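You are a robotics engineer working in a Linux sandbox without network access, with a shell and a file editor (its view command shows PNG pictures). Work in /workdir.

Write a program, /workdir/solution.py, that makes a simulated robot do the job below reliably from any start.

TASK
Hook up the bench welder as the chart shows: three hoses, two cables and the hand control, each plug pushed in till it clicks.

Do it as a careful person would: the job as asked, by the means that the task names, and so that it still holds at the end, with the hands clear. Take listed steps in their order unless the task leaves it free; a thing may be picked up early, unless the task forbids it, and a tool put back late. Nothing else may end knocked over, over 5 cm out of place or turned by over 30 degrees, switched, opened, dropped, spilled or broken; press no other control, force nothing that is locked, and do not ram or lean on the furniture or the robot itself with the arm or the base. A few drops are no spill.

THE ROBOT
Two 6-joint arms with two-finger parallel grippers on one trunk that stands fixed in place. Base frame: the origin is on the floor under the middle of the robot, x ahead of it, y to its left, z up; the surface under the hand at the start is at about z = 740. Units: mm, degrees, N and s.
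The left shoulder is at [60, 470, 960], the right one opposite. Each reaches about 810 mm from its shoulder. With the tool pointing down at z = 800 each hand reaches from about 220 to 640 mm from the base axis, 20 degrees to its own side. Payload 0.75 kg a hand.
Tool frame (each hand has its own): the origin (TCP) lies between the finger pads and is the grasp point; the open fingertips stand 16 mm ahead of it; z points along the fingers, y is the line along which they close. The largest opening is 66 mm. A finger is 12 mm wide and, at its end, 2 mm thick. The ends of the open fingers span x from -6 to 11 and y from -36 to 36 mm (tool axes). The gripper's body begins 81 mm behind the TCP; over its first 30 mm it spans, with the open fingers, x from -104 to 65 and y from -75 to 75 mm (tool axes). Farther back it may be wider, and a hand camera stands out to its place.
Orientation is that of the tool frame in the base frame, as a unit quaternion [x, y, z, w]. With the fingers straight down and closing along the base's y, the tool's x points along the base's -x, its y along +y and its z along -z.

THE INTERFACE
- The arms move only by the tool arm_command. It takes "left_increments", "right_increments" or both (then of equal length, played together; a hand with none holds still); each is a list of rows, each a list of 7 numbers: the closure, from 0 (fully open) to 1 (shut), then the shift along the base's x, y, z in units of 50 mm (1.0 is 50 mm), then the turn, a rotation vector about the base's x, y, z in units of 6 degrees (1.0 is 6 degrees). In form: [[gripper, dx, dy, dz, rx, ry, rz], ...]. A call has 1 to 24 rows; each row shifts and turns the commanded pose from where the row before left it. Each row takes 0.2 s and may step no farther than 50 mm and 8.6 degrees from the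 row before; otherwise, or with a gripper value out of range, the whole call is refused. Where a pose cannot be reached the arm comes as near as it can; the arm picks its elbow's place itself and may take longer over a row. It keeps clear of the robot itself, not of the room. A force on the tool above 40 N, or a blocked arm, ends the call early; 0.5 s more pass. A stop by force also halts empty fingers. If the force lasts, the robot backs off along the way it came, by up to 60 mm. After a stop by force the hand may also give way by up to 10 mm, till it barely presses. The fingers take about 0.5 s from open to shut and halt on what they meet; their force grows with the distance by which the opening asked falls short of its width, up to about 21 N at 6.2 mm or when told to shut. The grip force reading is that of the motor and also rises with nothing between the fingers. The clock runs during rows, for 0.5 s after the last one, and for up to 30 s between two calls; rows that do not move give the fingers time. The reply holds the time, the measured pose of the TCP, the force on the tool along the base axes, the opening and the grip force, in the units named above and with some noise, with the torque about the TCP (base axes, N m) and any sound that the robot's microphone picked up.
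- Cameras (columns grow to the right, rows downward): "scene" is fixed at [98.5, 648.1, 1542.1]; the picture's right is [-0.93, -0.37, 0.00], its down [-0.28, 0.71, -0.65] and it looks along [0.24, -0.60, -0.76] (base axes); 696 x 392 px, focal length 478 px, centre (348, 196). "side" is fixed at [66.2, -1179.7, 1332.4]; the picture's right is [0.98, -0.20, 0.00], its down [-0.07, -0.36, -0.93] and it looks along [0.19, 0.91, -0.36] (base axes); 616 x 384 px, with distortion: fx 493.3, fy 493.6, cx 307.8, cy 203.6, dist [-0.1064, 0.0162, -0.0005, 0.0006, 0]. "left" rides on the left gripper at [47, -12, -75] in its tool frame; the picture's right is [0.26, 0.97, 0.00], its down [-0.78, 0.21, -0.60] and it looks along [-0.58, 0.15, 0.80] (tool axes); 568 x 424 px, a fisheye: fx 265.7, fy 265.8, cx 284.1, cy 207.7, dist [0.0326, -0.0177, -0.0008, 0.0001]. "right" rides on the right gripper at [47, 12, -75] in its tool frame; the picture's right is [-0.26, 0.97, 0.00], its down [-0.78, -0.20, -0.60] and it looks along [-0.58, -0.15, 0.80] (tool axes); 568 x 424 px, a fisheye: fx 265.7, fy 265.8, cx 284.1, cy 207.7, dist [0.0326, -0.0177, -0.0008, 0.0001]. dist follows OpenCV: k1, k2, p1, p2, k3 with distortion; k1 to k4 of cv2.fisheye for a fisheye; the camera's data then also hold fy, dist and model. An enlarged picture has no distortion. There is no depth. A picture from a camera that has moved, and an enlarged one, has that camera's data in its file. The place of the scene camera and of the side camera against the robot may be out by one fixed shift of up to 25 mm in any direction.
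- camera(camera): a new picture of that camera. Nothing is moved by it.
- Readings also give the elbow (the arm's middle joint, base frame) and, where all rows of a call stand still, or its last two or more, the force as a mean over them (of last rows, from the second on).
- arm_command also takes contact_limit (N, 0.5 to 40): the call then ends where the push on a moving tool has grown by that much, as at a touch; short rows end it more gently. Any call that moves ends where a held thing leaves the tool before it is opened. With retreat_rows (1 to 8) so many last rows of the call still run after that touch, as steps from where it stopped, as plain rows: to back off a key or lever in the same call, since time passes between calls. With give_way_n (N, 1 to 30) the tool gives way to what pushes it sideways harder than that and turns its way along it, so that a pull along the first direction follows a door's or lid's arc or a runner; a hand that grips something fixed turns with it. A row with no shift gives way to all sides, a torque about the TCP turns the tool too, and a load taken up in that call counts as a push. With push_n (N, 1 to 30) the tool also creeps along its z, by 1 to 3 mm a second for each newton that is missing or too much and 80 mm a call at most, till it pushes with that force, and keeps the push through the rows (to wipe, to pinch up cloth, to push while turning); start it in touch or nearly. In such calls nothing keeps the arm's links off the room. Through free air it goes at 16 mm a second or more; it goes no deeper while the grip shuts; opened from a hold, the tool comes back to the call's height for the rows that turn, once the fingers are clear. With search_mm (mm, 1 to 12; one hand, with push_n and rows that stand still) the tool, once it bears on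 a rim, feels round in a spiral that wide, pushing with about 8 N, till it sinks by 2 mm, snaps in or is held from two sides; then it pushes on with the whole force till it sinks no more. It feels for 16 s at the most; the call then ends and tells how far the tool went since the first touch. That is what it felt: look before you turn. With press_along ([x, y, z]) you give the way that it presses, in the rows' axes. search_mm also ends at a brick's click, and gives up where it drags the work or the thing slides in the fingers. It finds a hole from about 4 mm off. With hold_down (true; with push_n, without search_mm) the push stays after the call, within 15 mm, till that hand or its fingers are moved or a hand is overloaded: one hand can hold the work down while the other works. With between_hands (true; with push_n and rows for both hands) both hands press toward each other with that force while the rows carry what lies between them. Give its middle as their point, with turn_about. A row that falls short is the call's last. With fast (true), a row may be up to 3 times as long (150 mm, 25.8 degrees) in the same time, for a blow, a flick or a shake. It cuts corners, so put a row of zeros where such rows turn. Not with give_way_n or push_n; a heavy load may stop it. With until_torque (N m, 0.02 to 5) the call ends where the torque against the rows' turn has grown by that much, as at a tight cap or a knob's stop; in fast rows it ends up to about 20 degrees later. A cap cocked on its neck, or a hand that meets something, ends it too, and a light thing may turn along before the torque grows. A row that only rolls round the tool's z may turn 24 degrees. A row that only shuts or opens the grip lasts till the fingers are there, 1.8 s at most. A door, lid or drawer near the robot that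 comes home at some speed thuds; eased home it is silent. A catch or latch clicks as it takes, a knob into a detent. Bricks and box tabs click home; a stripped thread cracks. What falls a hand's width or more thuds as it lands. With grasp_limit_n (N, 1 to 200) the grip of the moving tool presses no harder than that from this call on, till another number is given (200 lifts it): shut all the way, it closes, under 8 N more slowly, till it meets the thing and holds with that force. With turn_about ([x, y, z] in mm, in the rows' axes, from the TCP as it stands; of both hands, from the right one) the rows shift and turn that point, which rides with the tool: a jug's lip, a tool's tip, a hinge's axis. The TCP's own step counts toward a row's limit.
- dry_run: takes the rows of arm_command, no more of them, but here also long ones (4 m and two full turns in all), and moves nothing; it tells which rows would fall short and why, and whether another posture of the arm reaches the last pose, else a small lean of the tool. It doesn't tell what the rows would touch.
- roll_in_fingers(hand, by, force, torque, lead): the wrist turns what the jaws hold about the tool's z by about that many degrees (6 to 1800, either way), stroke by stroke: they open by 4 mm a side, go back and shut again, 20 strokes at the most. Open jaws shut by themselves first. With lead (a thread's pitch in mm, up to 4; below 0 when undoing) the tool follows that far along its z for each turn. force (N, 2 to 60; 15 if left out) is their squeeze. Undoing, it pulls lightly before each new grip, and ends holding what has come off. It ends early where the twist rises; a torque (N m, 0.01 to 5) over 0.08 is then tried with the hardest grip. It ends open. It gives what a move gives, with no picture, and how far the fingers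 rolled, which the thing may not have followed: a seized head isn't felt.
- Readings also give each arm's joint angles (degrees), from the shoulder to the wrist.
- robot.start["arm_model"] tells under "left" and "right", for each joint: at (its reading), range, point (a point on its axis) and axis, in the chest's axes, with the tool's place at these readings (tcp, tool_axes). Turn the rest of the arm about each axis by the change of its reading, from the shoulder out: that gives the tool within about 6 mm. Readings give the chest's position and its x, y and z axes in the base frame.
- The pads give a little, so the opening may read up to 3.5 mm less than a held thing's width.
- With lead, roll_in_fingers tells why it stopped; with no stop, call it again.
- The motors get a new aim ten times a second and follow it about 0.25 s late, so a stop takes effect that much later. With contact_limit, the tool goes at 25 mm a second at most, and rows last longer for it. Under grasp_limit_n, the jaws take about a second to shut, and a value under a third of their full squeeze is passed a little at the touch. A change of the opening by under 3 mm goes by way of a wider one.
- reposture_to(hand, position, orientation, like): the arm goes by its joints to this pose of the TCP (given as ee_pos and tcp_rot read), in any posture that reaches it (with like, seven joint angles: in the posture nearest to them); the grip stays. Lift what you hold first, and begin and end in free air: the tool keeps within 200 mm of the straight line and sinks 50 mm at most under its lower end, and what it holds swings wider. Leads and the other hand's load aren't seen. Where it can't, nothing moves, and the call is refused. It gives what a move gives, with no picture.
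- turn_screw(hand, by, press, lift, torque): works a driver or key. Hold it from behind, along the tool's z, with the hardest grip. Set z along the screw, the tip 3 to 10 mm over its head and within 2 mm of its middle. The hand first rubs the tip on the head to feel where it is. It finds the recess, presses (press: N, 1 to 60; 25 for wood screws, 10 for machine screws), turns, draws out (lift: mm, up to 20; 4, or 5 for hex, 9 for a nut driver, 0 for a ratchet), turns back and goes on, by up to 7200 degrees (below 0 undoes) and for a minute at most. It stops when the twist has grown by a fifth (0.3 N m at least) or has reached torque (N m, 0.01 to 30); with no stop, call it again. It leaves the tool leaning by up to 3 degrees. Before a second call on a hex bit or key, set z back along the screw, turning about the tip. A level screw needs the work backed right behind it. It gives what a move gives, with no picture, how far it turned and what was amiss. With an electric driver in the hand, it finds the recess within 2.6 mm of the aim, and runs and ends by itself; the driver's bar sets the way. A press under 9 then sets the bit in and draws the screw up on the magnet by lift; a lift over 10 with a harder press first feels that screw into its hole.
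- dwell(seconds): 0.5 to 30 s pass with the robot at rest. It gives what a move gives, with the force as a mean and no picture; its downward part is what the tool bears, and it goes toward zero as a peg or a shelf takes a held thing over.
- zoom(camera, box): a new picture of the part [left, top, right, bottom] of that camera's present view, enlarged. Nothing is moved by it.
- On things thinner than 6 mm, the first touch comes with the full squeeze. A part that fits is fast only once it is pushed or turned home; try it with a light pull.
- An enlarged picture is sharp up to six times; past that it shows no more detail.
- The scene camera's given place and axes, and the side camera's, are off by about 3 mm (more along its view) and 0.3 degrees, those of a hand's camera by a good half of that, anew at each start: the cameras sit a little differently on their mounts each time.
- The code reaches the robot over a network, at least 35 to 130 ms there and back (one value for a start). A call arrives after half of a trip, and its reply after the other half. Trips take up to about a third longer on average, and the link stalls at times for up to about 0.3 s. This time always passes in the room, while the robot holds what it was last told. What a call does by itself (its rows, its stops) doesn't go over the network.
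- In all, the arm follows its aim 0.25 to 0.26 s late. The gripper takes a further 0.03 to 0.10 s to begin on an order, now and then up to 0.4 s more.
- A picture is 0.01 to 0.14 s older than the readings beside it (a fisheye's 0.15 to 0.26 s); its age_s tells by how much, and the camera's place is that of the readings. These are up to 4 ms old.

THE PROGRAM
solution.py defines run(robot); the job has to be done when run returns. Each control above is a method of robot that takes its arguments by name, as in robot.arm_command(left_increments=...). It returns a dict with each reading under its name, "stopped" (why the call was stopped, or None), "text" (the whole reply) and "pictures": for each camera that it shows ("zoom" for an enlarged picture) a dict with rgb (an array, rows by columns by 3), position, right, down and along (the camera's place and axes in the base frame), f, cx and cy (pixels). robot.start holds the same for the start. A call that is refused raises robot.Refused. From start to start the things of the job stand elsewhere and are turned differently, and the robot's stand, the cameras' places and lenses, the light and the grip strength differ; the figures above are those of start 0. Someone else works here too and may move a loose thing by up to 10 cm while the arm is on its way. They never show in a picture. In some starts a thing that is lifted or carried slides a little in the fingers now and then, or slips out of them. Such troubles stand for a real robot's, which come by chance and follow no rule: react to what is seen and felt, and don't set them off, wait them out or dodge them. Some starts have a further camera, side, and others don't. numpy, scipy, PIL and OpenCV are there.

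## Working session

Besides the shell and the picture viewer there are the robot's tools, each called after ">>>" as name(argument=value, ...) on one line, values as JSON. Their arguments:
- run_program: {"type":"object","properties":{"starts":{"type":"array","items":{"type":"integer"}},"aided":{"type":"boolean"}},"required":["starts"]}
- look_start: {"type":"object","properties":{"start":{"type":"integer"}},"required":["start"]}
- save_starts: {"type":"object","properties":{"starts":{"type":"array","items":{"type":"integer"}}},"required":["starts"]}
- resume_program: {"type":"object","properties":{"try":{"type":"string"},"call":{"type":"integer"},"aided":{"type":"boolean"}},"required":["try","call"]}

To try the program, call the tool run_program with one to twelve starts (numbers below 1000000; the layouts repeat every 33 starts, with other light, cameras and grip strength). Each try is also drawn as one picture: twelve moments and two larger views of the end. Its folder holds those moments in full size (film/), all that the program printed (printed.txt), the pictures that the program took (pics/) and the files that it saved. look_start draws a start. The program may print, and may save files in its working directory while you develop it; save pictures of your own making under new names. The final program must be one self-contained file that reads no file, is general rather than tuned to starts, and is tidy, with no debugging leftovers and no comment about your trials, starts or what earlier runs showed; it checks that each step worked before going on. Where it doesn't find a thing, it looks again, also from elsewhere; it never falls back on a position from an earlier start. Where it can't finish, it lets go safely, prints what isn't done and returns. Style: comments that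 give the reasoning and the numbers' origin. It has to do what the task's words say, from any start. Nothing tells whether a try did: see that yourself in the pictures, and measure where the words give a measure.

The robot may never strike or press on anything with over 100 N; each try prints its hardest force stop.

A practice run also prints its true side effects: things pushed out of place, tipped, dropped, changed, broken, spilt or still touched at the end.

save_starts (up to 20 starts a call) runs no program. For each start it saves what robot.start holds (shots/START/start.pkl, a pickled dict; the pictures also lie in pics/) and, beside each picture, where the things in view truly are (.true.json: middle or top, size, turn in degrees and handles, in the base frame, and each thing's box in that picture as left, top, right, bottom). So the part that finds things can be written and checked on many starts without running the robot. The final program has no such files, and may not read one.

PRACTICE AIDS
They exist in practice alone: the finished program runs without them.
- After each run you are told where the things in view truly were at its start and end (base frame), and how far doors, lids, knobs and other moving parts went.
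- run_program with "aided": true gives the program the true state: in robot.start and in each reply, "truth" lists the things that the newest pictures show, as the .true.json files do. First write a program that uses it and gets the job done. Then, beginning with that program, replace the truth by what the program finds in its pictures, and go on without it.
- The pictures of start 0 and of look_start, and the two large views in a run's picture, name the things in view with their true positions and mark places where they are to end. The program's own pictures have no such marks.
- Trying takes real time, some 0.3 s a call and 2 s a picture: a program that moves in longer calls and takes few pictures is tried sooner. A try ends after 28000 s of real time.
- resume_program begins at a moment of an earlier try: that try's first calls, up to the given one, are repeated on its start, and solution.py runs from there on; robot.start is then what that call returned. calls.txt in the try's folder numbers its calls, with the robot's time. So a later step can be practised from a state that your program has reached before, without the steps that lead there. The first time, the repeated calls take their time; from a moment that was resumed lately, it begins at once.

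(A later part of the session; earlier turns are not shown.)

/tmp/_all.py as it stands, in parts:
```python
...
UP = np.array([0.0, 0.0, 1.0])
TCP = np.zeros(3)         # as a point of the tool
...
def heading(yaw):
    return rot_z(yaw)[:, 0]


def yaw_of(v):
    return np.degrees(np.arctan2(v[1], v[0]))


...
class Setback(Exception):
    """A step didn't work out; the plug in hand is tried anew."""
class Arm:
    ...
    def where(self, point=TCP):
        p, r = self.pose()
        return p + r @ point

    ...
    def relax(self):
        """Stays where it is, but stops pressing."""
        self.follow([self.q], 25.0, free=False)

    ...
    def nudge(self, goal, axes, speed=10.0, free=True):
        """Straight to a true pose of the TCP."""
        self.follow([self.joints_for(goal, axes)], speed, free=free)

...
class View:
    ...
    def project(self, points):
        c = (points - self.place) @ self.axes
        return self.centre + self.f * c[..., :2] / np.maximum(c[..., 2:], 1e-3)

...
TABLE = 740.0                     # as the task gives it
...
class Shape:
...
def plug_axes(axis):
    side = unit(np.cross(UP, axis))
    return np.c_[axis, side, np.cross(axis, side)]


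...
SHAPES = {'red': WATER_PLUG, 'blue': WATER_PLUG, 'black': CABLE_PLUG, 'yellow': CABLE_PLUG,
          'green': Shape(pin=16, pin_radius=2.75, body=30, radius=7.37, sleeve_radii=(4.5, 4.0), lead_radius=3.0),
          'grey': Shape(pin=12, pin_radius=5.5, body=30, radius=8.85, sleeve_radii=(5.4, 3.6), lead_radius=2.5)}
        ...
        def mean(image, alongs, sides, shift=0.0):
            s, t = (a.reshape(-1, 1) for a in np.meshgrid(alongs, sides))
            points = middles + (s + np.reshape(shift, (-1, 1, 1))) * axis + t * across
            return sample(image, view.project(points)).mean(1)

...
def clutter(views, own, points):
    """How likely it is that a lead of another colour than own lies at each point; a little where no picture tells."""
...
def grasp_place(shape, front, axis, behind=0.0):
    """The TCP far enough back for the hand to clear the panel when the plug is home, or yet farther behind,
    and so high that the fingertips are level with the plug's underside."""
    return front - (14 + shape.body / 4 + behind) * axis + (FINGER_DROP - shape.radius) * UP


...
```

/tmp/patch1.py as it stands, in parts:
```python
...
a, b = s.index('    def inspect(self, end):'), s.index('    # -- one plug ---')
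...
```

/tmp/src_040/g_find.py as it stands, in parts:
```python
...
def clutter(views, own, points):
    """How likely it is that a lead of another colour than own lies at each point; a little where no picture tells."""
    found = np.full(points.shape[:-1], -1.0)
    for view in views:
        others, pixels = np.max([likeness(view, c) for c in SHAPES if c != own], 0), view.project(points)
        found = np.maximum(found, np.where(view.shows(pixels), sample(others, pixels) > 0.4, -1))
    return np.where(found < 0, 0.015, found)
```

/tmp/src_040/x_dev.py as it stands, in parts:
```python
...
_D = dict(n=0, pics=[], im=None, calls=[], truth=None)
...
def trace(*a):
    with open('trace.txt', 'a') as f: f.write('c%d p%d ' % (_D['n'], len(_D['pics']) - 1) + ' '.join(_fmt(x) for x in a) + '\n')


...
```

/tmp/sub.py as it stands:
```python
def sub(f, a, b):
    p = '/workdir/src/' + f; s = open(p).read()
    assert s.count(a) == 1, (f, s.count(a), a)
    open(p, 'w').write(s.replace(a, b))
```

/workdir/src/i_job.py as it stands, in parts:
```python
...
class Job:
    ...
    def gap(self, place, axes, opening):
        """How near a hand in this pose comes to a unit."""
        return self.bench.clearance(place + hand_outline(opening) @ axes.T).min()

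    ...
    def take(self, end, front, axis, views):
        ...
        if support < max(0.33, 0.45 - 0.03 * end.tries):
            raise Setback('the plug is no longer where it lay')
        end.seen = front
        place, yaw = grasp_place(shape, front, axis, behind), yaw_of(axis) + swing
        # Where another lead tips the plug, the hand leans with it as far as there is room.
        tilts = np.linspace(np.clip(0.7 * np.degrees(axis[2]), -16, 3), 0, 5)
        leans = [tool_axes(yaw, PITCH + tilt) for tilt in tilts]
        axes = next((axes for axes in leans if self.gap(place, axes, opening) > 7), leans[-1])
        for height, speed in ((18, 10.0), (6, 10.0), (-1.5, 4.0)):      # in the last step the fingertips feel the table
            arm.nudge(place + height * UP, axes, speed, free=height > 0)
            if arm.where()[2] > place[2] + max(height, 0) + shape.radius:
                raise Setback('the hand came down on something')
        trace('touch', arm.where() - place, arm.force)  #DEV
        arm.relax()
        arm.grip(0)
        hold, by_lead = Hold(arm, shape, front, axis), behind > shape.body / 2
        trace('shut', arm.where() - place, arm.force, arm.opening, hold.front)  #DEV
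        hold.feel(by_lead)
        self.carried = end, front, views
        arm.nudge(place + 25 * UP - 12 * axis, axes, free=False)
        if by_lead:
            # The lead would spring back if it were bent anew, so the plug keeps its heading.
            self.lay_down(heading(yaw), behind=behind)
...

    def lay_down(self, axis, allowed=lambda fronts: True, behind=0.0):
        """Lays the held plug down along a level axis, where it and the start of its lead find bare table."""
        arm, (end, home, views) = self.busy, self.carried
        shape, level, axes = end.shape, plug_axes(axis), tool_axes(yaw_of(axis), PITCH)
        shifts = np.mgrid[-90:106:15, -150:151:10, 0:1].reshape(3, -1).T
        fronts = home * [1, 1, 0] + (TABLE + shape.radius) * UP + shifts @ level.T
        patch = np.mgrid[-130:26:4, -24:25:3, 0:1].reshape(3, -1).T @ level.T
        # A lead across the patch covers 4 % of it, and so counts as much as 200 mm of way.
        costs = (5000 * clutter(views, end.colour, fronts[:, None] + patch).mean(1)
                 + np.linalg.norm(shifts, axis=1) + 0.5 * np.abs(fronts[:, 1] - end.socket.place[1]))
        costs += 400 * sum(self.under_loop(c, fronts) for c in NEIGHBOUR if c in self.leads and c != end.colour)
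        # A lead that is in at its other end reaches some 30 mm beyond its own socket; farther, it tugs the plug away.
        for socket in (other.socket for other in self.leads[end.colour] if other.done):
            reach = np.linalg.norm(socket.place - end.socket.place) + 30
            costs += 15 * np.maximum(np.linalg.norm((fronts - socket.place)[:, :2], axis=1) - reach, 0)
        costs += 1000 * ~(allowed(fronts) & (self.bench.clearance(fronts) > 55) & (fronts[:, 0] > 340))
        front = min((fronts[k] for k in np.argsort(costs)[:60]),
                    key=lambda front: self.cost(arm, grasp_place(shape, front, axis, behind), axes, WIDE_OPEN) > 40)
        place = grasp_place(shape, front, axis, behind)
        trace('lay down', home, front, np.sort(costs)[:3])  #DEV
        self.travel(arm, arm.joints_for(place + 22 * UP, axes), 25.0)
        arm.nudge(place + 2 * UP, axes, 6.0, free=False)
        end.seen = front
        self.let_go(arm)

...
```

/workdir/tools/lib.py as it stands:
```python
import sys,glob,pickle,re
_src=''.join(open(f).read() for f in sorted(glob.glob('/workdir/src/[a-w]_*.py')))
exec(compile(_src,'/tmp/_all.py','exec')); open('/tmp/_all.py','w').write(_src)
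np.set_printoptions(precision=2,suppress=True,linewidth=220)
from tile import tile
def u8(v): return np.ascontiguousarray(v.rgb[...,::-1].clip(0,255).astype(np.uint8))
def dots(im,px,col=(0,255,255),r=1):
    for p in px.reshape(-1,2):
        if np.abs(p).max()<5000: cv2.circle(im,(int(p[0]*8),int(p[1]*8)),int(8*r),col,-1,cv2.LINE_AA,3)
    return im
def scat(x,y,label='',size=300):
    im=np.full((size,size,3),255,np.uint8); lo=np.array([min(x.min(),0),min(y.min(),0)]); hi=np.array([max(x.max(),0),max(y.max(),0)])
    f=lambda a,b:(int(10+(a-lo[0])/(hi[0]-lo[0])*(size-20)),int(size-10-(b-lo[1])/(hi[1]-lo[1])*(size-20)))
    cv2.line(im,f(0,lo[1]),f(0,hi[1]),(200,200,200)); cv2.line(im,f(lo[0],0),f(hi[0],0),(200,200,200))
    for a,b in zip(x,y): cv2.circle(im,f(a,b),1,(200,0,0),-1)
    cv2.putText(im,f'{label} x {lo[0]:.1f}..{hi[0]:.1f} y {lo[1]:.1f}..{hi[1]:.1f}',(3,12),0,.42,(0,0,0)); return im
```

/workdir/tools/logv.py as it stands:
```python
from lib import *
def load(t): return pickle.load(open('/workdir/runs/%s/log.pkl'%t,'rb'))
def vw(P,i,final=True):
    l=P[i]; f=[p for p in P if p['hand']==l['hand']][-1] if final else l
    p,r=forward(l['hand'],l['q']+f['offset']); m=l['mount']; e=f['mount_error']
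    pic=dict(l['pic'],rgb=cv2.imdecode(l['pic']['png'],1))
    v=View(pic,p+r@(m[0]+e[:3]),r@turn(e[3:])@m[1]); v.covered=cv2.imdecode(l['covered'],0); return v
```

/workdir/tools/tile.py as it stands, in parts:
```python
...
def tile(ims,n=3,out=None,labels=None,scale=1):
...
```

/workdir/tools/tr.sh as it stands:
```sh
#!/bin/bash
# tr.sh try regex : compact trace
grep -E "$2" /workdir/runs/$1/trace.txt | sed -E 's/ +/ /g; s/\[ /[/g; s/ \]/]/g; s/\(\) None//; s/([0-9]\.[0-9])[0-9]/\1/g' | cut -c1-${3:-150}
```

```bash
cd /workdir/tools && cat > t17.py <<'EOF'
from logv import *
D=pickle.load(open('/tmp/closes.pkl','rb'))
def zones(view,col,front,axis,opening):
    shape=SHAPES[col]; level=plug_axes(heading(yaw_of(axis)))
    middle=grasp_place(shape,front,axis)*[1,1,0]+(TABLE+5)*UP
    def pts(side,reach):
        return middle+np.array([(a,side*b,0) for a in range(-3,10,2) for b in np.linspace(shape.radius+2,reach+4,10)])@level.T
    ps=[pts(s,r) for r in (opening/2,opening) for s in (1,-1)]
    return [clutter([view],col,p).mean() for p in ps],ps
res=[]
for i,d in enumerate(D):
    v=vw([d['p']],0,False); z,ps=zones(v,d['col'],d['front'],d['axis'],2*SHAPES[d['col']].radius+14)
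    res.append(z)
res=np.array(res); pickle.dump(res,open('/tmp/zones.pkl','wb'))
m=res[:,:2].max(1); print(np.histogram(m,[0,.02,.05,.1,.15,.2,.3,.4,.6,1.01]))
for i in np.argsort(-m):
    d=D[i]
    if m[i]>0.08 or d['tz']>2: print(i,d['t'],d['k'],d['col'],res[i],'touch',d['tz'],d['nxt'])
EOF
time python3 t17.py
```

```text
Still running in the background as job /tmp/bash_jobs.1000/3743c9ba1501 (pid 12217).
```

```bash
cat /tmp/bash_jobs.1000/3743c9ba1501/stdout | cut -c1-120 | head -120; cat /tmp/bash_jobs.1000/3743c9ba1501/stderr
```

```text
(array([1031,   32,   58,   32,    5,    7,    8,   15,   15]), array([0.  , 0.02, 0.05, 0.1 , 0.15, 0.2 , 0.3 , 0.4 , 0
220 035_start105 33 blue [0.01 0.94 0.07 0.96] touch -1.95 SETBACK the fingers do not hold th
223 035_start105 47 red [0.   0.89 0.   0.7 ] touch 17.78 SETBACK the fingers came down on s
1098 043_start336 40 red [0.   0.87 0.   0.74] touch -0.32 EVENT snap None
1186 043_start509 75 black [0.   0.87 0.   0.63] touch nan SETBACK the hand came down on some
1061 042_start410 53 black [0.   0.79 0.   0.61] touch nan SETBACK the plug is no longer wher
1171 043_start476 46 green [0.   0.74 0.   0.3 ] touch 5.15 SETBACK the fingers came down on s
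1187 043_start509 81 black [0.   0.73 0.   0.37] touch nan SETBACK the hand came down on some
1144 043_start443 41 green [0.   0.7  0.   0.29] touch 3.44 EVENT snap None
202 034_start80 41 green [0.  0.7 0.  0.3] touch 3.46 EVENT snap None
1076 042_start420 51 black [0.09 0.7  0.03 0.29] touch 0.37 EVENT snap None
1173 043_start476 55 black [0.   0.66 0.   0.41] touch nan SETBACK the hand came down on some
805 040_start369 39 red [0.   0.64 0.   0.3 ] touch 5.24 SETBACK the fingers came down on s
529 037_start303 35 red [0.   0.63 0.   0.3 ] touch 3.09 EVENT snap None
1 033_start10 18 blue [0.   0.61 0.   0.71] touch -1.4 EVENT snap None
791 040_start340 18 blue [0.   0.6  0.   0.69] touch -0.86 EVENT snap None
1130 043_start435 39 red [0.   0.59 0.   0.21] touch 4.27 SETBACK the fingers came down on s
1170 043_start476 42 green [0.   0.57 0.   0.26] touch 4.31 SETBACK the plug lies badly in the
1094 043_start336 21 blue [0.01 0.56 0.03 0.8 ] touch nan SETBACK the hand came down on some
264 035_start113 41 green [0.   0.56 0.   0.26] touch 4.72 EVENT snap None
746 040_start336 24 blue [0.01 0.53 0.04 0.79] touch 6.66 SETBACK the fingers came down on s
1020 042_start402 35 red [0.   0.53 0.   0.26] touch 5.35 SETBACK the fingers came down on s
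1183 043_start509 41 green [0.   0.53 0.   0.24] touch 2.86 SETBACK the plug lies badly in the
1046 042_start409 43 black [0.53 0.   0.27 0.  ] touch 3.23 lay down [458.46 112.55 749.95] [3
224 035_start105 50 red [0.   0.51 0.   0.63] touch 0.77 EVENT snap None
596 039_start344 43 green [0.   0.51 0.   0.23] touch 3.53 EVENT snap None
1095 043_start336 24 blue [0.01 0.5  0.04 0.73] touch 4.75 SETBACK the arm was stopped
745 040_start336 21 blue [0.   0.46 0.04 0.77] touch nan SETBACK the hand came down on some
375 036_start138 21 blue [0.   0.43 0.03 0.73] touch 9.46 SETBACK the fingers came down on s
1197 043_start542 43 green [0.   0.41 0.   0.19] touch 2.43 EVENT snap None
918 041_start355 19 blue [0.   0.41 0.   0.73] touch -1.27 EVENT snap None
95 034_start25 19 blue [0.   0.39 0.   0.73] touch -0.84 EVENT snap None
1111 043_start410 43 green [0.   0.37 0.   0.17] touch -1.34 SETBACK the plug lies badly in the
1017 042_start402 21 blue [0.   0.36 0.03 0.73] touch nan SETBACK the hand came down on some
802 040_start369 25 blue [0.   0.36 0.04 0.73] touch nan SETBACK the hand came down on some
526 037_start303 21 blue [0.   0.33 0.01 0.69] touch 9.87 SETBACK the fingers came down on s
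749 040_start336 38 red [0.   0.33 0.   0.31] touch 2.85 EVENT snap None
1059 042_start410 43 green [0.   0.33 0.   0.16] touch 3.43 SETBACK the plug lies badly in the
630 039_start354 43 black [0.31 0.   0.11 0.  ] touch -1.37 lay down [362.33 -75. 749.78] [ 36
1127 043_start435 25 blue [0.   0.27 0.04 0.57] touch nan SETBACK the hand came down on some
560 039_start336 30 green [0.   0.27 0.   0.66] touch nan SETBACK the hand came down on some
747 040_start336 27 blue [0.   0.24 0.06 0.67] touch -0.34 EVENT snap None
1124 043_start410 195 black [0.   0.24 0.   0.14] touch nan SETBACK the hand came down on some
1115 043_start410 77 black [0.   0.24 0.   0.19] touch nan SETBACK the hand came down on some
1114 043_start410 68 black [0.   0.23 0.   0.16] touch nan SETBACK the hand came down on some
1191 043_start509 123 black [0.   0.21 0.   0.12] touch nan SETBACK the hand came down on some
1023 042_start402 48 green [0.   0.19 0.   0.66] touch -0.76 EVENT snap None
1100 043_start336 50 green [0.   0.17 0.   0.64] touch -1.53 EVENT snap None
751 040_start336 48 green [0.   0.17 0.   0.64] touch nan SETBACK the hand came down on some
527 037_start303 24 blue [0.   0.17 0.03 0.59] touch -3.45 EVENT snap None
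681 040_start330 45 black [0.16 0.   0.1  0.  ] touch -0.43 EVENT snap None
1157 043_start453 39 black [0.14 0.   0.06 0.  ] touch -0.88 lay down [405.27 77.94 749.66] [34
122 034_start28 46 black [0.14 0.   0.06 0.  ] touch -0.23 EVENT snap None
1123 043_start410 179 black [0.   0.14 0.   0.57] touch nan SETBACK the hand came down on some
1113 043_start410 59 black [0.   0.14 0.   0.07] touch nan SETBACK the hand came down on some
808 040_start369 52 green [0.   0.14 0.   0.63] touch -1.11 EVENT snap None
416 036_start154 90 black [0.13 0.   0.04 0.  ] touch -0.78 EVENT snap None
878 041_start349 43 green [0.   0.11 0.   0.47] touch -2.12 EVENT snap None
1125 043_start410 205 black [0.   0.11 0.   0.51] touch nan SETBACK the hand came down on some
1161 043_start453 57 black [0.   0.11 0.   0.07] touch -0.63 EVENT snap None
752 040_start336 51 green [0.   0.11 0.   0.56] touch 0.51 EVENT snap None
276 035_start115 46 black [0.11 0.   0.04 0.  ] touch -1.45 EVENT snap None
597 039_start344 49 black [0.   0.1  0.   0.13] touch -1.75 EVENT snap None
1122 043_start410 152 black [0.   0.1  0.   0.39] touch nan SETBACK the hand came down on some
775 040_start338 50 black [0.1  0.   0.01 0.  ] touch -1.01 EVENT snap None
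821 041_start339 49 black [0.1 0.  0.1 0. ] touch -0.34 EVENT snap None
1024 042_start402 54 black [0.1 0.  0.1 0. ] touch -0.36 EVENT snap None
1000 042_start362 46 black [0.1 0.  0.1 0. ] touch -1.4 EVENT snap None
1072 042_start420 36 black [0.1 0.  0.1 0. ] touch -1.33 lay down [411.62 80.56 749.12] [35
65 033_start21 47 black [0.1 0.  0.1 0. ] touch -0.92 EVENT snap None
1134 043_start435 58 black [0.1 0.  0.1 0. ] touch 0.12 EVENT snap None
378 036_start138 35 red [0.   0.1  0.   0.24] touch -1.66 EVENT snap None
265 035_start113 47 black [0.   0.1  0.   0.16] touch 1.39 EVENT snap None
1160 043_start453 52 black [0.1  0.   0.06 0.  ] touch -0.49 EVENT snap None
203 034_start80 47 black [0.1 0.  0.1 0. ] touch 0.03 EVENT snap None
392 036_start144 69 black [0.1 0.  0.1 0. ] touch 0.58 EVENT snap None
170 034_start41 46 black [0.1 0.  0.1 0. ] touch -0.11 EVENT snap None
543 037_start309 64 black [0.1  0.   0.03 0.  ] touch -1.03 EVENT snap None
706 040_start332 50 black [0.1 0.  0.1 0. ] touch 0.09 EVENT snap None
146 034_start32 45 black [0.1 0.  0.1 0. ] touch -1.91 EVENT snap None
562 039_start336 39 black [0.1 0.  0.1 0. ] touch -1.58 EVENT snap None
1133 043_start435 52 green [0.   0.1  0.   0.63] touch -1.01 EVENT snap None
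1101 043_start336 56 black [0.1 0.  0.1 0. ] touch -1.11 EVENT snap None
803 040_start369 28 blue [0.   0.09 0.03 0.5 ] touch -0.87 EVENT snap None
740 040_start335 50 black [0.   0.09 0.   0.19] touch -1.32 EVENT snap None
809 040_start369 58 black [0.09 0.   0.09 0.  ] touch -0.13 EVENT snap None
692 040_start331 46 black [0.09 0.   0.09 0.  ] touch 0.46 EVENT snap None
717 040_start333 52 black [0.09 0.   0.09 0.  ] touch -1.3 EVENT snap None
855 041_start347 47 black [0.09 0.   0.09 0.  ] touch 0.15 EVENT snap None
76 033_start23 58 black [0.09 0.   0.09 0.  ] touch -2.01 EVENT snap None
700 040_start332 19 blue [0.09 0.06 0.09 0.3 ] touch -0.48 EVENT snap None
786 040_start339 57 black [0.09 0.   0.09 0.  ] touch -0.96 EVENT snap None
945 041_start357 45 black [0.09 0.   0.09 0.  ] touch 0.13 EVENT snap None
879 041_start349 50 black [0.09 0.   0.09 0.  ] touch -2.08 EVENT snap None
1198 043_start542 49 black [0.09 0.   0.09 0.  ] touch -2.33 EVENT snap None
1156 043_start453 36 black [0.09 0.   0.09 0.  ] touch -0.33 lay down [413.23 81.22 749.15] [35
277 035_start115 51 black [0.   0.09 0.   0.06] touch -0.83 EVENT snap None
214 035_start102 52 black [0.09 0.   0.04 0.  ] touch -1.36 EVENT snap None
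171 034_start41 51 black [0.   0.09 0.   0.09] touch -2.0 EVENT snap None
532 037_start303 51 black [0.09 0.   0.09 0.  ] touch 0.22 EVENT snap None
381 036_start138 52 black [0.09 0.   0.09 0.  ] touch -1.98 EVENT snap None
475 037_start144 57 black [0.09 0.   0.09 0.  ] touch -0.74 EVENT snap None
369 036_start129 59 black [0.09 0.   0.09 0.  ] touch -1.53 EVENT snap None
1116 043_start410 87 black [0.   0.09 0.   0.56] touch nan SETBACK the hand came down on some
1120 043_start410 126 black [0.   0.09 0.   0.54] touch nan SETBACK the hand came down on some
725 040_start334 30 red [0.   0.03 0.   0.39] touch 2.19 EVENT snap None
228 035_start105 74 green [0. 0. 0. 0.] touch 2.1 SETBACK the plug lies badly in the
227 035_start105 64 green [0. 0. 0. 0.] touch 2.27 SETBACK the plug lies badly in the
182 034_start62 50 black [0. 0. 0. 0.] touch 2.41 EVENT snap None
584 039_start343 39 green [0. 0. 0. 0.] touch 2.46 EVENT snap None
663 039_start385 91 grey [0. 0. 0. 0.] touch 2.11 EVENT snap None
788 040_start339 67 grey [0. 0. 0. 0.] touch 2.7 SETBACK the pin does not find the
108 034_start27 30 red [0. 0. 0. 0.] touch 2.41 EVENT snap None
826 041_start339 73 grey [0. 0. 0. 0.] touch 3.63 EVENT snap None

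real	11m16.311s
user	10m5.397s
sys	1m1.858s
```

```bash
cd /workdir/tools && cat > t18.py <<'EOF'
from logv import *
import sys
D=pickle.load(open('/tmp/closes.pkl','rb'))
ims=[];lab=[]
for i in map(int,sys.argv[1].split(',')):
    d=D[i]; v=vw([d['p']],0,False); shape=SHAPES[d['col']]; level=plug_axes(heading(yaw_of(d['axis'])))
    middle=grasp_place(shape,d['front'],d['axis'])*[1,1,0]+(TABLE+5)*UP
    im=(255*(u8(v)/255.)**0.7).astype(np.uint8)
    for s in (1,-1):
        p=middle+np.array([(a,s*b,0) for a in range(-3,10,2) for b in np.linspace(shape.radius+2,shape.radius+11,10)])@level.T
        dots(im,v.project(p),(0,255,255) if s>0 else (255,0,255),1.5)
    ims.append(cv2.resize(im,(375,375),interpolation=cv2.INTER_AREA)); lab.append('%s %d t%.1f'%(d['t'][9:],d['k'],d['tz']))
tile(ims,4,'/workdir/v/a.png',lab)
EOF
python3 t18.py 220,223,1098,1076,805,529,1,1094,746,1046,918,630,560,749,1023,1127
```

```text
(no output)
```

View /workdir/v/a.png

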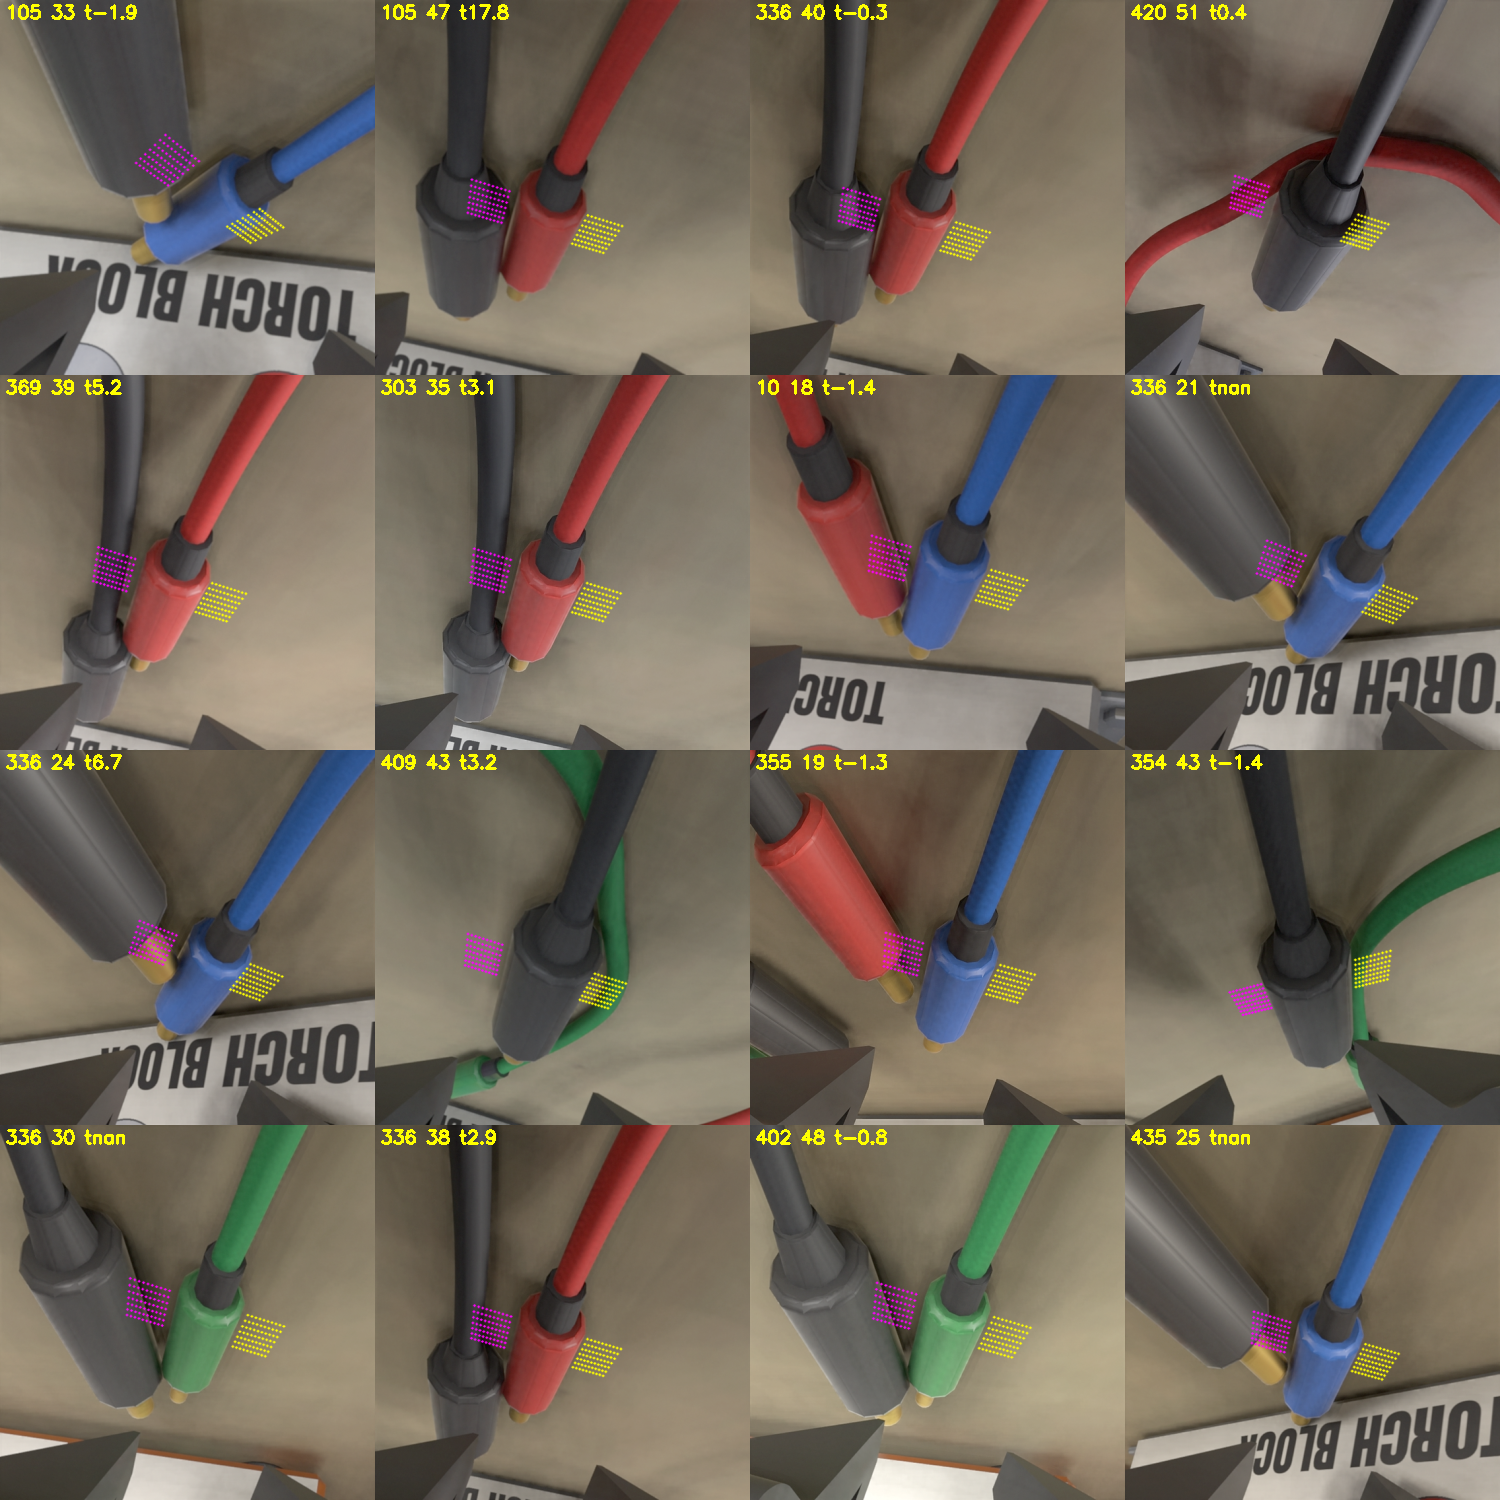

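```bash
cd /tmp && cat > p2.py <<'EOF'
from sub import sub
sub('g_find.py',"""    return np.where(found < 0, 0.015, found)
""","""    return np.where(found < 0, 0.015, found)


def free_side(view, colour, place, yaw, reach):
    \"\"\"Where a neighbour lies within 11 mm of one flank of a plug, and nothing within reach on the other:
    the way to that free side.  Else zero.  place is the TCP's for the grip, whose fingertips land just ahead of it.\"\"\"
    tips = place * [1, 1, 0] + (TABLE + 5) * UP + np.outer(range(-3, 10, 2), heading(yaw))
    steps = np.outer(np.arange(SHAPES[colour].radius + 2, reach), heading(yaw + 90))[:, None]
    taken = {side: clutter([view], colour, tips + side * steps) for side in (1, -1)}
    return heading(yaw + 90) * sum(side for side in taken if taken[-side][:10].mean() > 0.2 > 2 * taken[side].mean())
""")
sub('i_job.py',"""        for height, speed in ((18, 10.0), (6, 10.0), (-1.5, 4.0)):      # in the last step the fingertips feel the table
            arm.nudge(place + height * UP, axes, speed, free=height > 0)
            if arm.where()[2] > place[2] + max(height, 0) + shape.radius:
                raise Setback('the hand came down on something')
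        trace('touch', arm.where() - place, arm.force)  #DEV
        arm.relax()
""","""        # A finger would land on a close neighbour.  So it comes down 1.5 mm beside the plug and pushes that clear.
        away = free_side(view, end.colour, place, yaw, opening + 4)
        away *= self.gap(place + opening / 2 * away, axes, opening) > 2
        if away.any(): trace('SIDESTEP', away)  #DEV
        place = place + ((opening - 0.5 * abs(swing)) / 2 - shape.radius - 1.5) * away
        place = self.descend(arm, place, axes, (shape.radius + 1.5) * away, shape.radius)
""")
sub('i_job.py',"""    def lay_down(self,""","""    def descend(self, arm, place, axes, shove, tolerance):
        \"\"\"Lowers the open hand to a place, or to one shifted by shove, till the fingertips feel the table.
        It shifts at a height of 7.5 mm: just over a lead, and at about the middle of a plug.  Returns the place.\"\"\"
        steps = [(18, 10.0, place), (7.5, 10.0, place), (7.5, 4.0, place + shove), (-1.5, 4.0, place + shove)]
        for height, speed, place in steps if shove.any() else steps[:2] + steps[3:]:
            arm.nudge(place + height * UP, axes, speed, free=height > 0)
            trace('   down', height, arm.where() - place)  #DEV
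            if arm.where()[2] > place[2] + max(height, 0) + tolerance:
                raise Setback('the hand came down on something')
        trace('touch', arm.where() - place, arm.force)  #DEV
        arm.relax()
        return place

    def lay_down(self,""")
EOF
python3 p2.py && cd /workdir && cat > src/x_force.py <<'EOF'


_free_side = free_side


def free_side(view, colour, place, yaw, reach):
    w = _free_side(view, colour, place, yaw, reach)
    if w.any(): return w
    trace('forced')
    return heading(yaw + 90) * (1 if _D['n'] % 2 else -1)
EOF
./build.sh; awk 'length>120 && !/#DEV/' src/[a-w]*.py; sed -n '/def take/,/def descend/p' src/i_job.py
```

```text
1670 solution.py
    def take(self, end, front, axis, views):
        """Takes a plug from the table, after a close look from just above it."""
        shape = end.shape
        hand, swing, behind = self.plan_grasp(end, front, axis)
        arm, opening = self.use(hand), self.grasp_opening(end, swing)
        self.hover(arm, arm.joints_for(grasp_place(shape, front, axis, behind) + 35 * UP - 6 * axis,
                                       tool_axes(yaw_of(axis) + swing, PITCH)), opening)
        view = arm.picture(box_round(front - shape.body / 2 * axis, [30, 34, 8]))
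        front, axis, support = fit_lying(view, shape, front, axis, 0.66)
        dev_plug(view, shape, front, axis, support)  #DEV
        trace('   close', end.colour, front, yaw_of(axis), np.degrees(axis[2]), 'support', support)  #DEV
        # It may have been moved while the arm was on its way.  Later tries ask less: it may be partly hidden.
        if support < max(0.33, 0.45 - 0.03 * end.tries):
            raise Setback('the plug is no longer where it lay')
        end.seen = front
        place, yaw = grasp_place(shape, front, axis, behind), yaw_of(axis) + swing
        # Where another lead tips the plug, the hand leans with it as far as there is room.
        tilts = np.linspace(np.clip(0.7 * np.degrees(axis[2]), -16, 3), 0, 5)
        leans = [tool_axes(yaw, PITCH + tilt) for tilt in tilts]
        axes = next((axes for axes in leans if self.gap(place, axes, opening) > 7), leans[-1])
        # A finger would land on a close neighbour.  So it comes down 1.5 mm beside the plug and pushes that clear.
        away = free_side(view, end.colour, place, yaw, opening + 4)
        away *= self.gap(place + opening / 2 * away, axes, opening) > 2
        if away.any(): trace('SIDESTEP', away)  #DEV
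        place = place + ((opening - 0.5 * abs(swing)) / 2 - shape.radius - 1.5) * away
        place = self.descend(arm, place, axes, (shape.radius + 1.5) * away, shape.radius)
        arm.grip(0)
        hold, by_lead = Hold(arm, shape, front, axis), behind > shape.body / 2
        trace('shut', arm.where() - place, arm.force, arm.opening, hold.front)  #DEV
        hold.feel(by_lead)
        self.carried = end, front, views
        arm.nudge(place + 25 * UP - 12 * axis, axes, free=False)
        if by_lead:
            # The lead would spring back if it were bent anew, so the plug keeps its heading.
            self.lay_down(heading(yaw), behind=behind)
            raise Setback('the plug lies too near a unit')
        return hold

    def descend(self, arm, place, axes, shove, tolerance):
```

>>> run_program(starts=[410,336,355])

```text
start 410: the program ran to its end; ended at 760 s after 400 calls; force stops 0; side effects: none; picture: runs/044_start410/film.png
truly, at the start (base frame, mm): blue hose middle [345.0, 208.0, 746.0]; blue plug middle [431.0, 267.0, 748.0], turned -93.0 degrees; blue plug middle [419.0, 141.0, 748.0], turned -91.0 degrees; red hose middle [358.0, 208.0, 744.0]; red plug middle [471.0, 339.0, 748.0], turned -85.0 degrees; red plug middle [484.0, 89.0, 748.0], turned -89.0 degrees; green hose middle [285.0, -37.0, 747.0]; green plug middle [376.0, -7.0, 748.0], turned -108.0 degrees; green plug middle [342.0, -113.0, 747.0], turned -107.0 degrees; black cable middle [330.0, -72.0, 747.0]; black plug middle [455.0, 34.0, 751.0], turned -95.0 degrees; black plug middle [438.0, -197.0, 751.0], turned -95.0 degrees; yellow cable middle [339.0, -355.0, 745.0]; yellow plug middle [441.0, -322.0, 751.0], turned -112.0 degrees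; yellow plug middle [389.0, -450.0, 751.0], turned -112.0 degrees; grey lead middle [319.0, -266.0, 745.0]
truly, at the end (base frame, mm): blue hose middle [427.0, 230.0, 790.0]; blue plug middle [506.0, 295.0, 795.0], turned -90.0 degrees; blue plug middle [507.0, 165.0, 795.0], turned -90.0 degrees; red hose middle [392.0, 231.0, 773.0]; red plug middle [508.0, 357.0, 795.0], turned -90.0 degrees; red plug middle [507.0, 105.0, 795.0], turned -90.0 degrees; green hose middle [431.0, -65.0, 789.0]; green plug middle [508.0, -15.0, 795.0], turned -91.0 degrees; green plug middle [507.0, -127.0, 795.0], turned -91.0 degrees; black cable middle [398.0, -97.0, 790.0]; black plug middle [503.0, 44.0, 795.0], turned -89.0 degrees; black plug middle [503.0, -186.0, 795.0], turned -89.0 degrees; yellow cable middle [421.0, -372.0, 788.0]; yellow plug middle [503.0, -302.0, 794.0], turned -90.0 degrees; yellow plug middle [503.0, -440.0, 795.0], turned -90.0 degrees; grey lead middle [385.0, -274.0, 768.0]
All eleven plugs have clicked and are still in.

start 336: the program ran to its end; ended at 797 s after 421 calls; force stops 0; side effects: none; picture: runs/044_start336/film.png
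truly, at the start (base frame, mm): blue hose middle [281.0, 292.0, 744.0]; blue plug middle [338.0, 378.0, 748.0], turned -73.0 degrees; blue plug middle [377.0, 254.0, 748.0], turned -73.0 degrees; red hose middle [280.0, 326.0, 744.0]; red plug middle [386.0, 462.0, 748.0], turned -85.0 degrees; red plug middle [409.0, 211.0, 748.0], turned -85.0 degrees; green hose middle [338.0, 72.0, 744.0]; green plug middle [428.0, 104.0, 747.0], turned -106.0 degrees; green plug middle [397.0, -4.0, 747.0], turned -106.0 degrees; black cable middle [337.0, 55.0, 744.0]; black plug middle [457.0, 168.0, 751.0], turned -91.0 degrees; black plug middle [452.0, -63.0, 751.0], turned -91.0 degrees; yellow cable middle [300.0, -203.0, 747.0]; yellow plug middle [361.0, -112.0, 751.0], turned -88.0 degrees; yellow plug middle [366.0, -250.0, 751.0], turned -88.0 degrees; grey lead middle [329.0, -161.0, 745.0]
truly, at the end (base frame, mm): blue hose middle [468.0, 323.0, 791.0]; blue plug middle [582.0, 371.0, 795.0], turned -72.0 degrees; blue plug middle [507.0, 265.0, 795.0], turned -90.0 degrees; red hose middle [416.0, 315.0, 767.0]; red plug middle [562.0, 429.0, 795.0], turned -70.0 degrees; red plug middle [507.0, 205.0, 795.0], turned -91.0 degrees; green hose middle [433.0, 29.0, 789.0]; green plug middle [508.0, 85.0, 795.0], turned -90.0 degrees; green plug middle [513.0, -31.0, 795.0], turned -96.0 degrees; black cable middle [385.0, 33.0, 780.0]; black plug middle [503.0, 145.0, 795.0], turned -90.0 degrees; black plug middle [502.0, -88.0, 795.0], turned -96.0 degrees; yellow cable middle [431.0, -287.0, 790.0]; yellow plug middle [488.0, -203.0, 795.0], turned -96.0 degrees; yellow plug middle [503.0, -340.0, 795.0], turned -91.0 degrees; grey lead middle [377.0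, -167.0, 767.0]
All eleven plugs have clicked and are still in.

start 355: the program ran to its end; ended at 767 s after 422 calls; force stops 0; side effects: none; picture: runs/044_start355/film.png
truly, at the start (base frame, mm): blue hose middle [300.0, 266.0, 744.0]; blue plug middle [399.0, 295.0, 748.0], turned -113.0 degrees; blue plug middle [348.0, 175.0, 748.0], turned -113.0 degrees; red hose middle [262.0, 236.0, 744.0]; red plug middle [372.0, 369.0, 748.0], turned -87.0 degrees; red plug middle [387.0, 117.0, 748.0], turned -87.0 degrees; green hose middle [370.0, -44.0, 744.0]; green plug middle [452.0, 6.0, 747.0], turned -95.0 degrees; green plug middle [442.0, -107.0, 747.0], turned -95.0 degrees; black cable middle [316.0, -67.0, 744.0]; black plug middle [422.0, 59.0, 751.0], turned -85.0 degrees; black plug middle [444.0, -172.0, 751.0], turned -85.0 degrees; yellow cable middle [310.0, -383.0, 745.0]; yellow plug middle [400.0, -325.0, 751.0], turned -97.0 degrees; yellow plug middle [383.0, -462.0, 751.0], turned -97.0 degrees; grey lead middle [295.0, -285.0, 745.0]
truly, at the end (base frame, mm): blue hose middle [417.0, 224.0, 789.0]; blue plug middle [488.0, 295.0, 795.0], turned -82.0 degrees; blue plug middle [507.0, 165.0, 795.0], turned -90.0 degrees; red hose middle [378.0, 222.0, 771.0]; red plug middle [479.0, 357.0, 795.0], turned -82.0 degrees; red plug middle [507.0, 105.0, 795.0], turned -90.0 degrees; green hose middle [429.0, -70.0, 790.0]; green plug middle [508.0, -15.0, 795.0], turned -91.0 degrees; green plug middle [505.0, -131.0, 795.0], turned -93.0 degrees; black cable middle [382.0, -66.0, 778.0]; black plug middle [503.0, 45.0, 795.0], turned -91.0 degrees; black plug middle [495.0, -188.0, 794.0], turned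 -93.0 degrees; yellow cable middle [414.0, -372.0, 789.0]; yellow plug middle [489.0, -304.0, 795.0], turned -94.0 degrees; yellow plug middle [503.0, -440.0, 795.0], turned -90.0 degrees; grey lead middle [377.0, -278.0, 769.0]
All eleven plugs have clicked and are still in.
```

```bash
cd /workdir; for s in 410 336 355; do echo "== $s"; tools/tr.sh 044_start$s 'SETBACK|OVER|lay down|close |forced|SIDESTEP|touch|shut|EVENT.*(pop|thud|stopped|force|left)' 100 | awk '{ $1=""; printf "%s%s", ($3=="close"?"\n":" |"), $0}' | sed -E 's/\| p[0-9]+/|/g; s/support/s/; s/SIDESTEP [^|]*/STEP /; s/(touch \[[^]]*\]) \[[^]]*\]/\1/; s/shut \[[^]]*\] \[[^]]*\]/shut/' | cut -c1-210; echo; done
```

```text
== 410

 p14 close blue [441.8 262.2 746.0] -4.1 0.1 s 0.8 | forced | STEP | touch [-1.1 -0.5 -1.6] | shut 14.6 [23.2 0. -10.4]
 p19 close blue [430.6 129.2 746.0] -36.0 -0.1 s 0.8 | forced | STEP | touch [0.3 -0.4 -0.5] | shut 14.2 [20.8 -0. -12.2]
 p25 close red [482.6 337.3 745.7] 4.3 0.4 s 0.8 | forced | STEP | touch [0.6 -0.2 -2.2] | shut 14.4 [20.7 -0. -10.2]
 p30 close red [491.9 84.6 746.1] -1.9 -0.1 s 0.7 | forced | STEP | touch [-0.3 -0.1 -0.9] | shut 14.7 [22.5 -0. -11.2]
 p36 close green [383.8 -17.0 744.9] -17.8 -5.5 s 0.8 | forced | STEP | touch [-1.3 -0.2 -1.7] | shut 13.8 [23.7 0. -11.5]
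 p43 close green [340.5 -144.7 747.1] -69.3 -2.1 s 0.6 | STEP | touch [0.6 0.3 -0.3] | shut 13.8 [21.8 -0. -13.]
 p49 close black [498.3 49.0 748.3] 8.8 0.1 s 0.7 | forced | STEP | touch [1.6 0.3 0.1] | shut 20.8 [29.6 0. -7.6]
 p54 close black [494.8 -233.5 749.3] 18.2 -0.1 s 0.6 | forced | STEP | touch [0.2 0.7 -1.3] | shut 20.3 [23.9 -0. -8.1]
 p59 close yellow [448.2 -334.9 749.6] -22.9 -0.2 s 0.7 | forced | STEP | touch [0.3 0.4 -1.1] | shut 20.8 [24.8 -0. -7.5]
 p64 close yellow [408.4 -484.6 749.0] -40.4 -0.3 s 0.7 | forced | STEP | touch [2.1 1.0 -1.2] | shut 20.5 [23.2 -0. -8.0]
 p69 close grey [449.6 -269.3 747.1] -7.6 0.2 s 0.6 | forced | STEP | touch [0.4 2.0 0.1] | shut 16.7 [21.1 0. -11.7]

== 336

 p14 close blue [343.2 382.4 747.9] 17.8 0.0 s 0.8 | forced | STEP | touch [1.1 -2.3 -1.0] | shut 14.9 [21.2 0. -11.2]
 p22 close blue [500.9 168.7 747.5] -43.9 -0.7 s 0.7 | SETBACK the hand came down on something
 p25 close blue [500.6 168.8 748.0] -46.0 -0.6 s 0.7 | forced | STEP | touch [1.7 -0.3 -1.5] | shut 14.6 [23.2 0. -10.5]
 p31 close red [390.3 464.1 748.1] 6.0 -0.3 s 0.8 | forced | STEP | touch [0.2 0.4 -0.9] | shut 14.7 [22.3 -0. -10.6]
 p36 close red [415.6 177.2 747.9] -11.7 -0.4 s 0.8 | STEP | touch [0.1 0.2 -0.8] | shut 14.8 [21.1 -0. -11.8]
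 p41 close green [433.8 103.0 746.4] -15.7 -0.6 s 0.7 | forced | STEP | touch [-0. -0.2 0.6] | shut 13.6 [21.1 -0. -14.5]
 p46 close green [461.7 -44.0 746.9] -21.6 0.1 s 0.7 | STEP | touch [-0.3 1.0 -2.6] | shut 13.2 [20.5 -0. -12.4]
 p52 close black [457. 153.2 749.7] -8.6 -0.3 s 0.6 | forced | STEP | touch [1.6 -0.4 1.1] | shut 20.5 [22.4 -0. -11.0]
 p57 close black [463.6 -58.5 749.5] 5.1 -0.2 s 0.6 | forced | STEP | touch [3.4 -2.5 -0.3] | shut 20.9 [21.7 -0. -8.8]
 p62 close yellow [374.1 -110.3 750.3] 2.7 -0.2 s 0.8 | forced | STEP | touch [0.8 -0.5 -0.8] | shut 21.0 [23.2 -0. -8.9]
 p68 close yellow [451.7 -330.0 749.5] -8.8 -2.5 s 0.7 | forced | STEP | touch [1.3 1.0 -1.5] | shut 20.9 [22.8 -0. -8.2]
 p73 close grey [459.8 -154.3 748.6] -8.0 0.0 s 0.6 | forced | STEP | touch [0.3 0.9 -1.3] | shut 16.4 [21.2 -0. -9.8]

== 355

 p14 close blue [407.8 290.0 747.6] -23.2 -0.1 s 0.8 | forced | STEP | touch [-1.0 0.1 -0.8] | shut 14.1 [23.1 0. -11.3]
 p19 close blue [408.8 129.1 747.2] -35.0 -0.5 s 0.8 | STEP | touch [0.9 1.0 -0.0] | shut 14.4 [20.8 -0. -12.8]
 p25 close red [382.0 369.1 747.6] 3.5 -0.1 s 0.8 | forced | STEP | touch [0.2 -0.3 -0.8] | shut 14.2 [20.6 0. -12.2]
 p30 close red [396.8 114.0 747.9] 1.4 -0.5 s 0.8 | forced | STEP | touch [1.5 -2.7 1.0] | shut 14.2 [20.4 0. -13.3]
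 p35 close green [462.5 5.1 746.2] -4.9 0.6 s 0.7 | forced | STEP | touch [0.8 -1.1 0.4] | shut 13.6 [20.0 0. -13.3]
 p41 close green [481.7 -137.0 747.4] -14.0 0.3 s 0.7 | forced | STEP | touch [-0.7 0.4 -1.1] | shut 13.5 [22.2 -0. -11.5]
 p47 close black [436.1 59.8 750.3] 5.1 -0.1 s 0.7 | forced | STEP | touch [1.1 -1.8 -0.0] | shut 21.0 [23.2 -0. -9.8]
 p52 close black [457.5 -172.9 749.5] 2.1 -0.4 s 0.6 | forced | STEP | touch [-0.5 -0.4 -0.3] | shut 20.6 [25.5 0. -8.8]
 p57 close yellow [413.2 -326.6 749.8] -6.7 -0.2 s 0.7 | forced | STEP | touch [-0.9 0.3 -0.4] | shut 20.9 [24.9 -0. -9.2] | EVENT None stopped in row 2 (right hand): the held thing left the tool; the commanded
 p60 close yellow [395.4 -463.7 750.6] -11.5 0.4 s 0.7 | forced | STEP | touch [0.5 0.2 -1.1] | shut 20.9 [22.4 0. -9.8]
 p66 close yellow [438. -272.3 749.7] 29.3 -0.3 s 0.7 | forced | STEP | touch [2.6 -1.8 0.2] | shut 20.3 [26.6 0. -9.0]
 p71 close grey [421.3 -248.4 748.4] 5.3 0.2 s 0.7 | forced | STEP | touch [0.7 1.0 -0.3] | shut 16.2 [20.9 0. -10.8]
```

```bash
cd /workdir; ls src; cat build.sh; cat src/x_force.py; wc -l src/*.py
```

```text
a_kin.py
b_arm.py
c_view.py
d_ring.py
e_bench.py
f_plug.py
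g_find.py
h_hold.py
i_job.py
x_dev.py
x_force.py
#!/bin/bash
cd /workdir
if [ "$1" = final ]; then cat src/[a-w]_*.py | grep -v '#DEV' > solution.py; else cat src/[a-x]_*.py > solution.py; fi
python3 -m py_compile solution.py && wc -l solution.py


_free_side = free_side


def free_side(view, colour, place, yaw, reach):
    w = _free_side(view, colour, place, yaw, reach)
    if w.any(): return w
    trace('forced')
    return heading(yaw + 90) * (1 if _D['n'] % 2 else -1)
  133 src/a_kin.py
  188 src/b_arm.py
   79 src/c_view.py
  139 src/d_ring.py
  152 src/e_bench.py
  129 src/f_plug.py
  149 src/g_find.py
  140 src/h_hold.py
  482 src/i_job.py
   69 src/x_dev.py
   10 src/x_force.py
 1670 total
```

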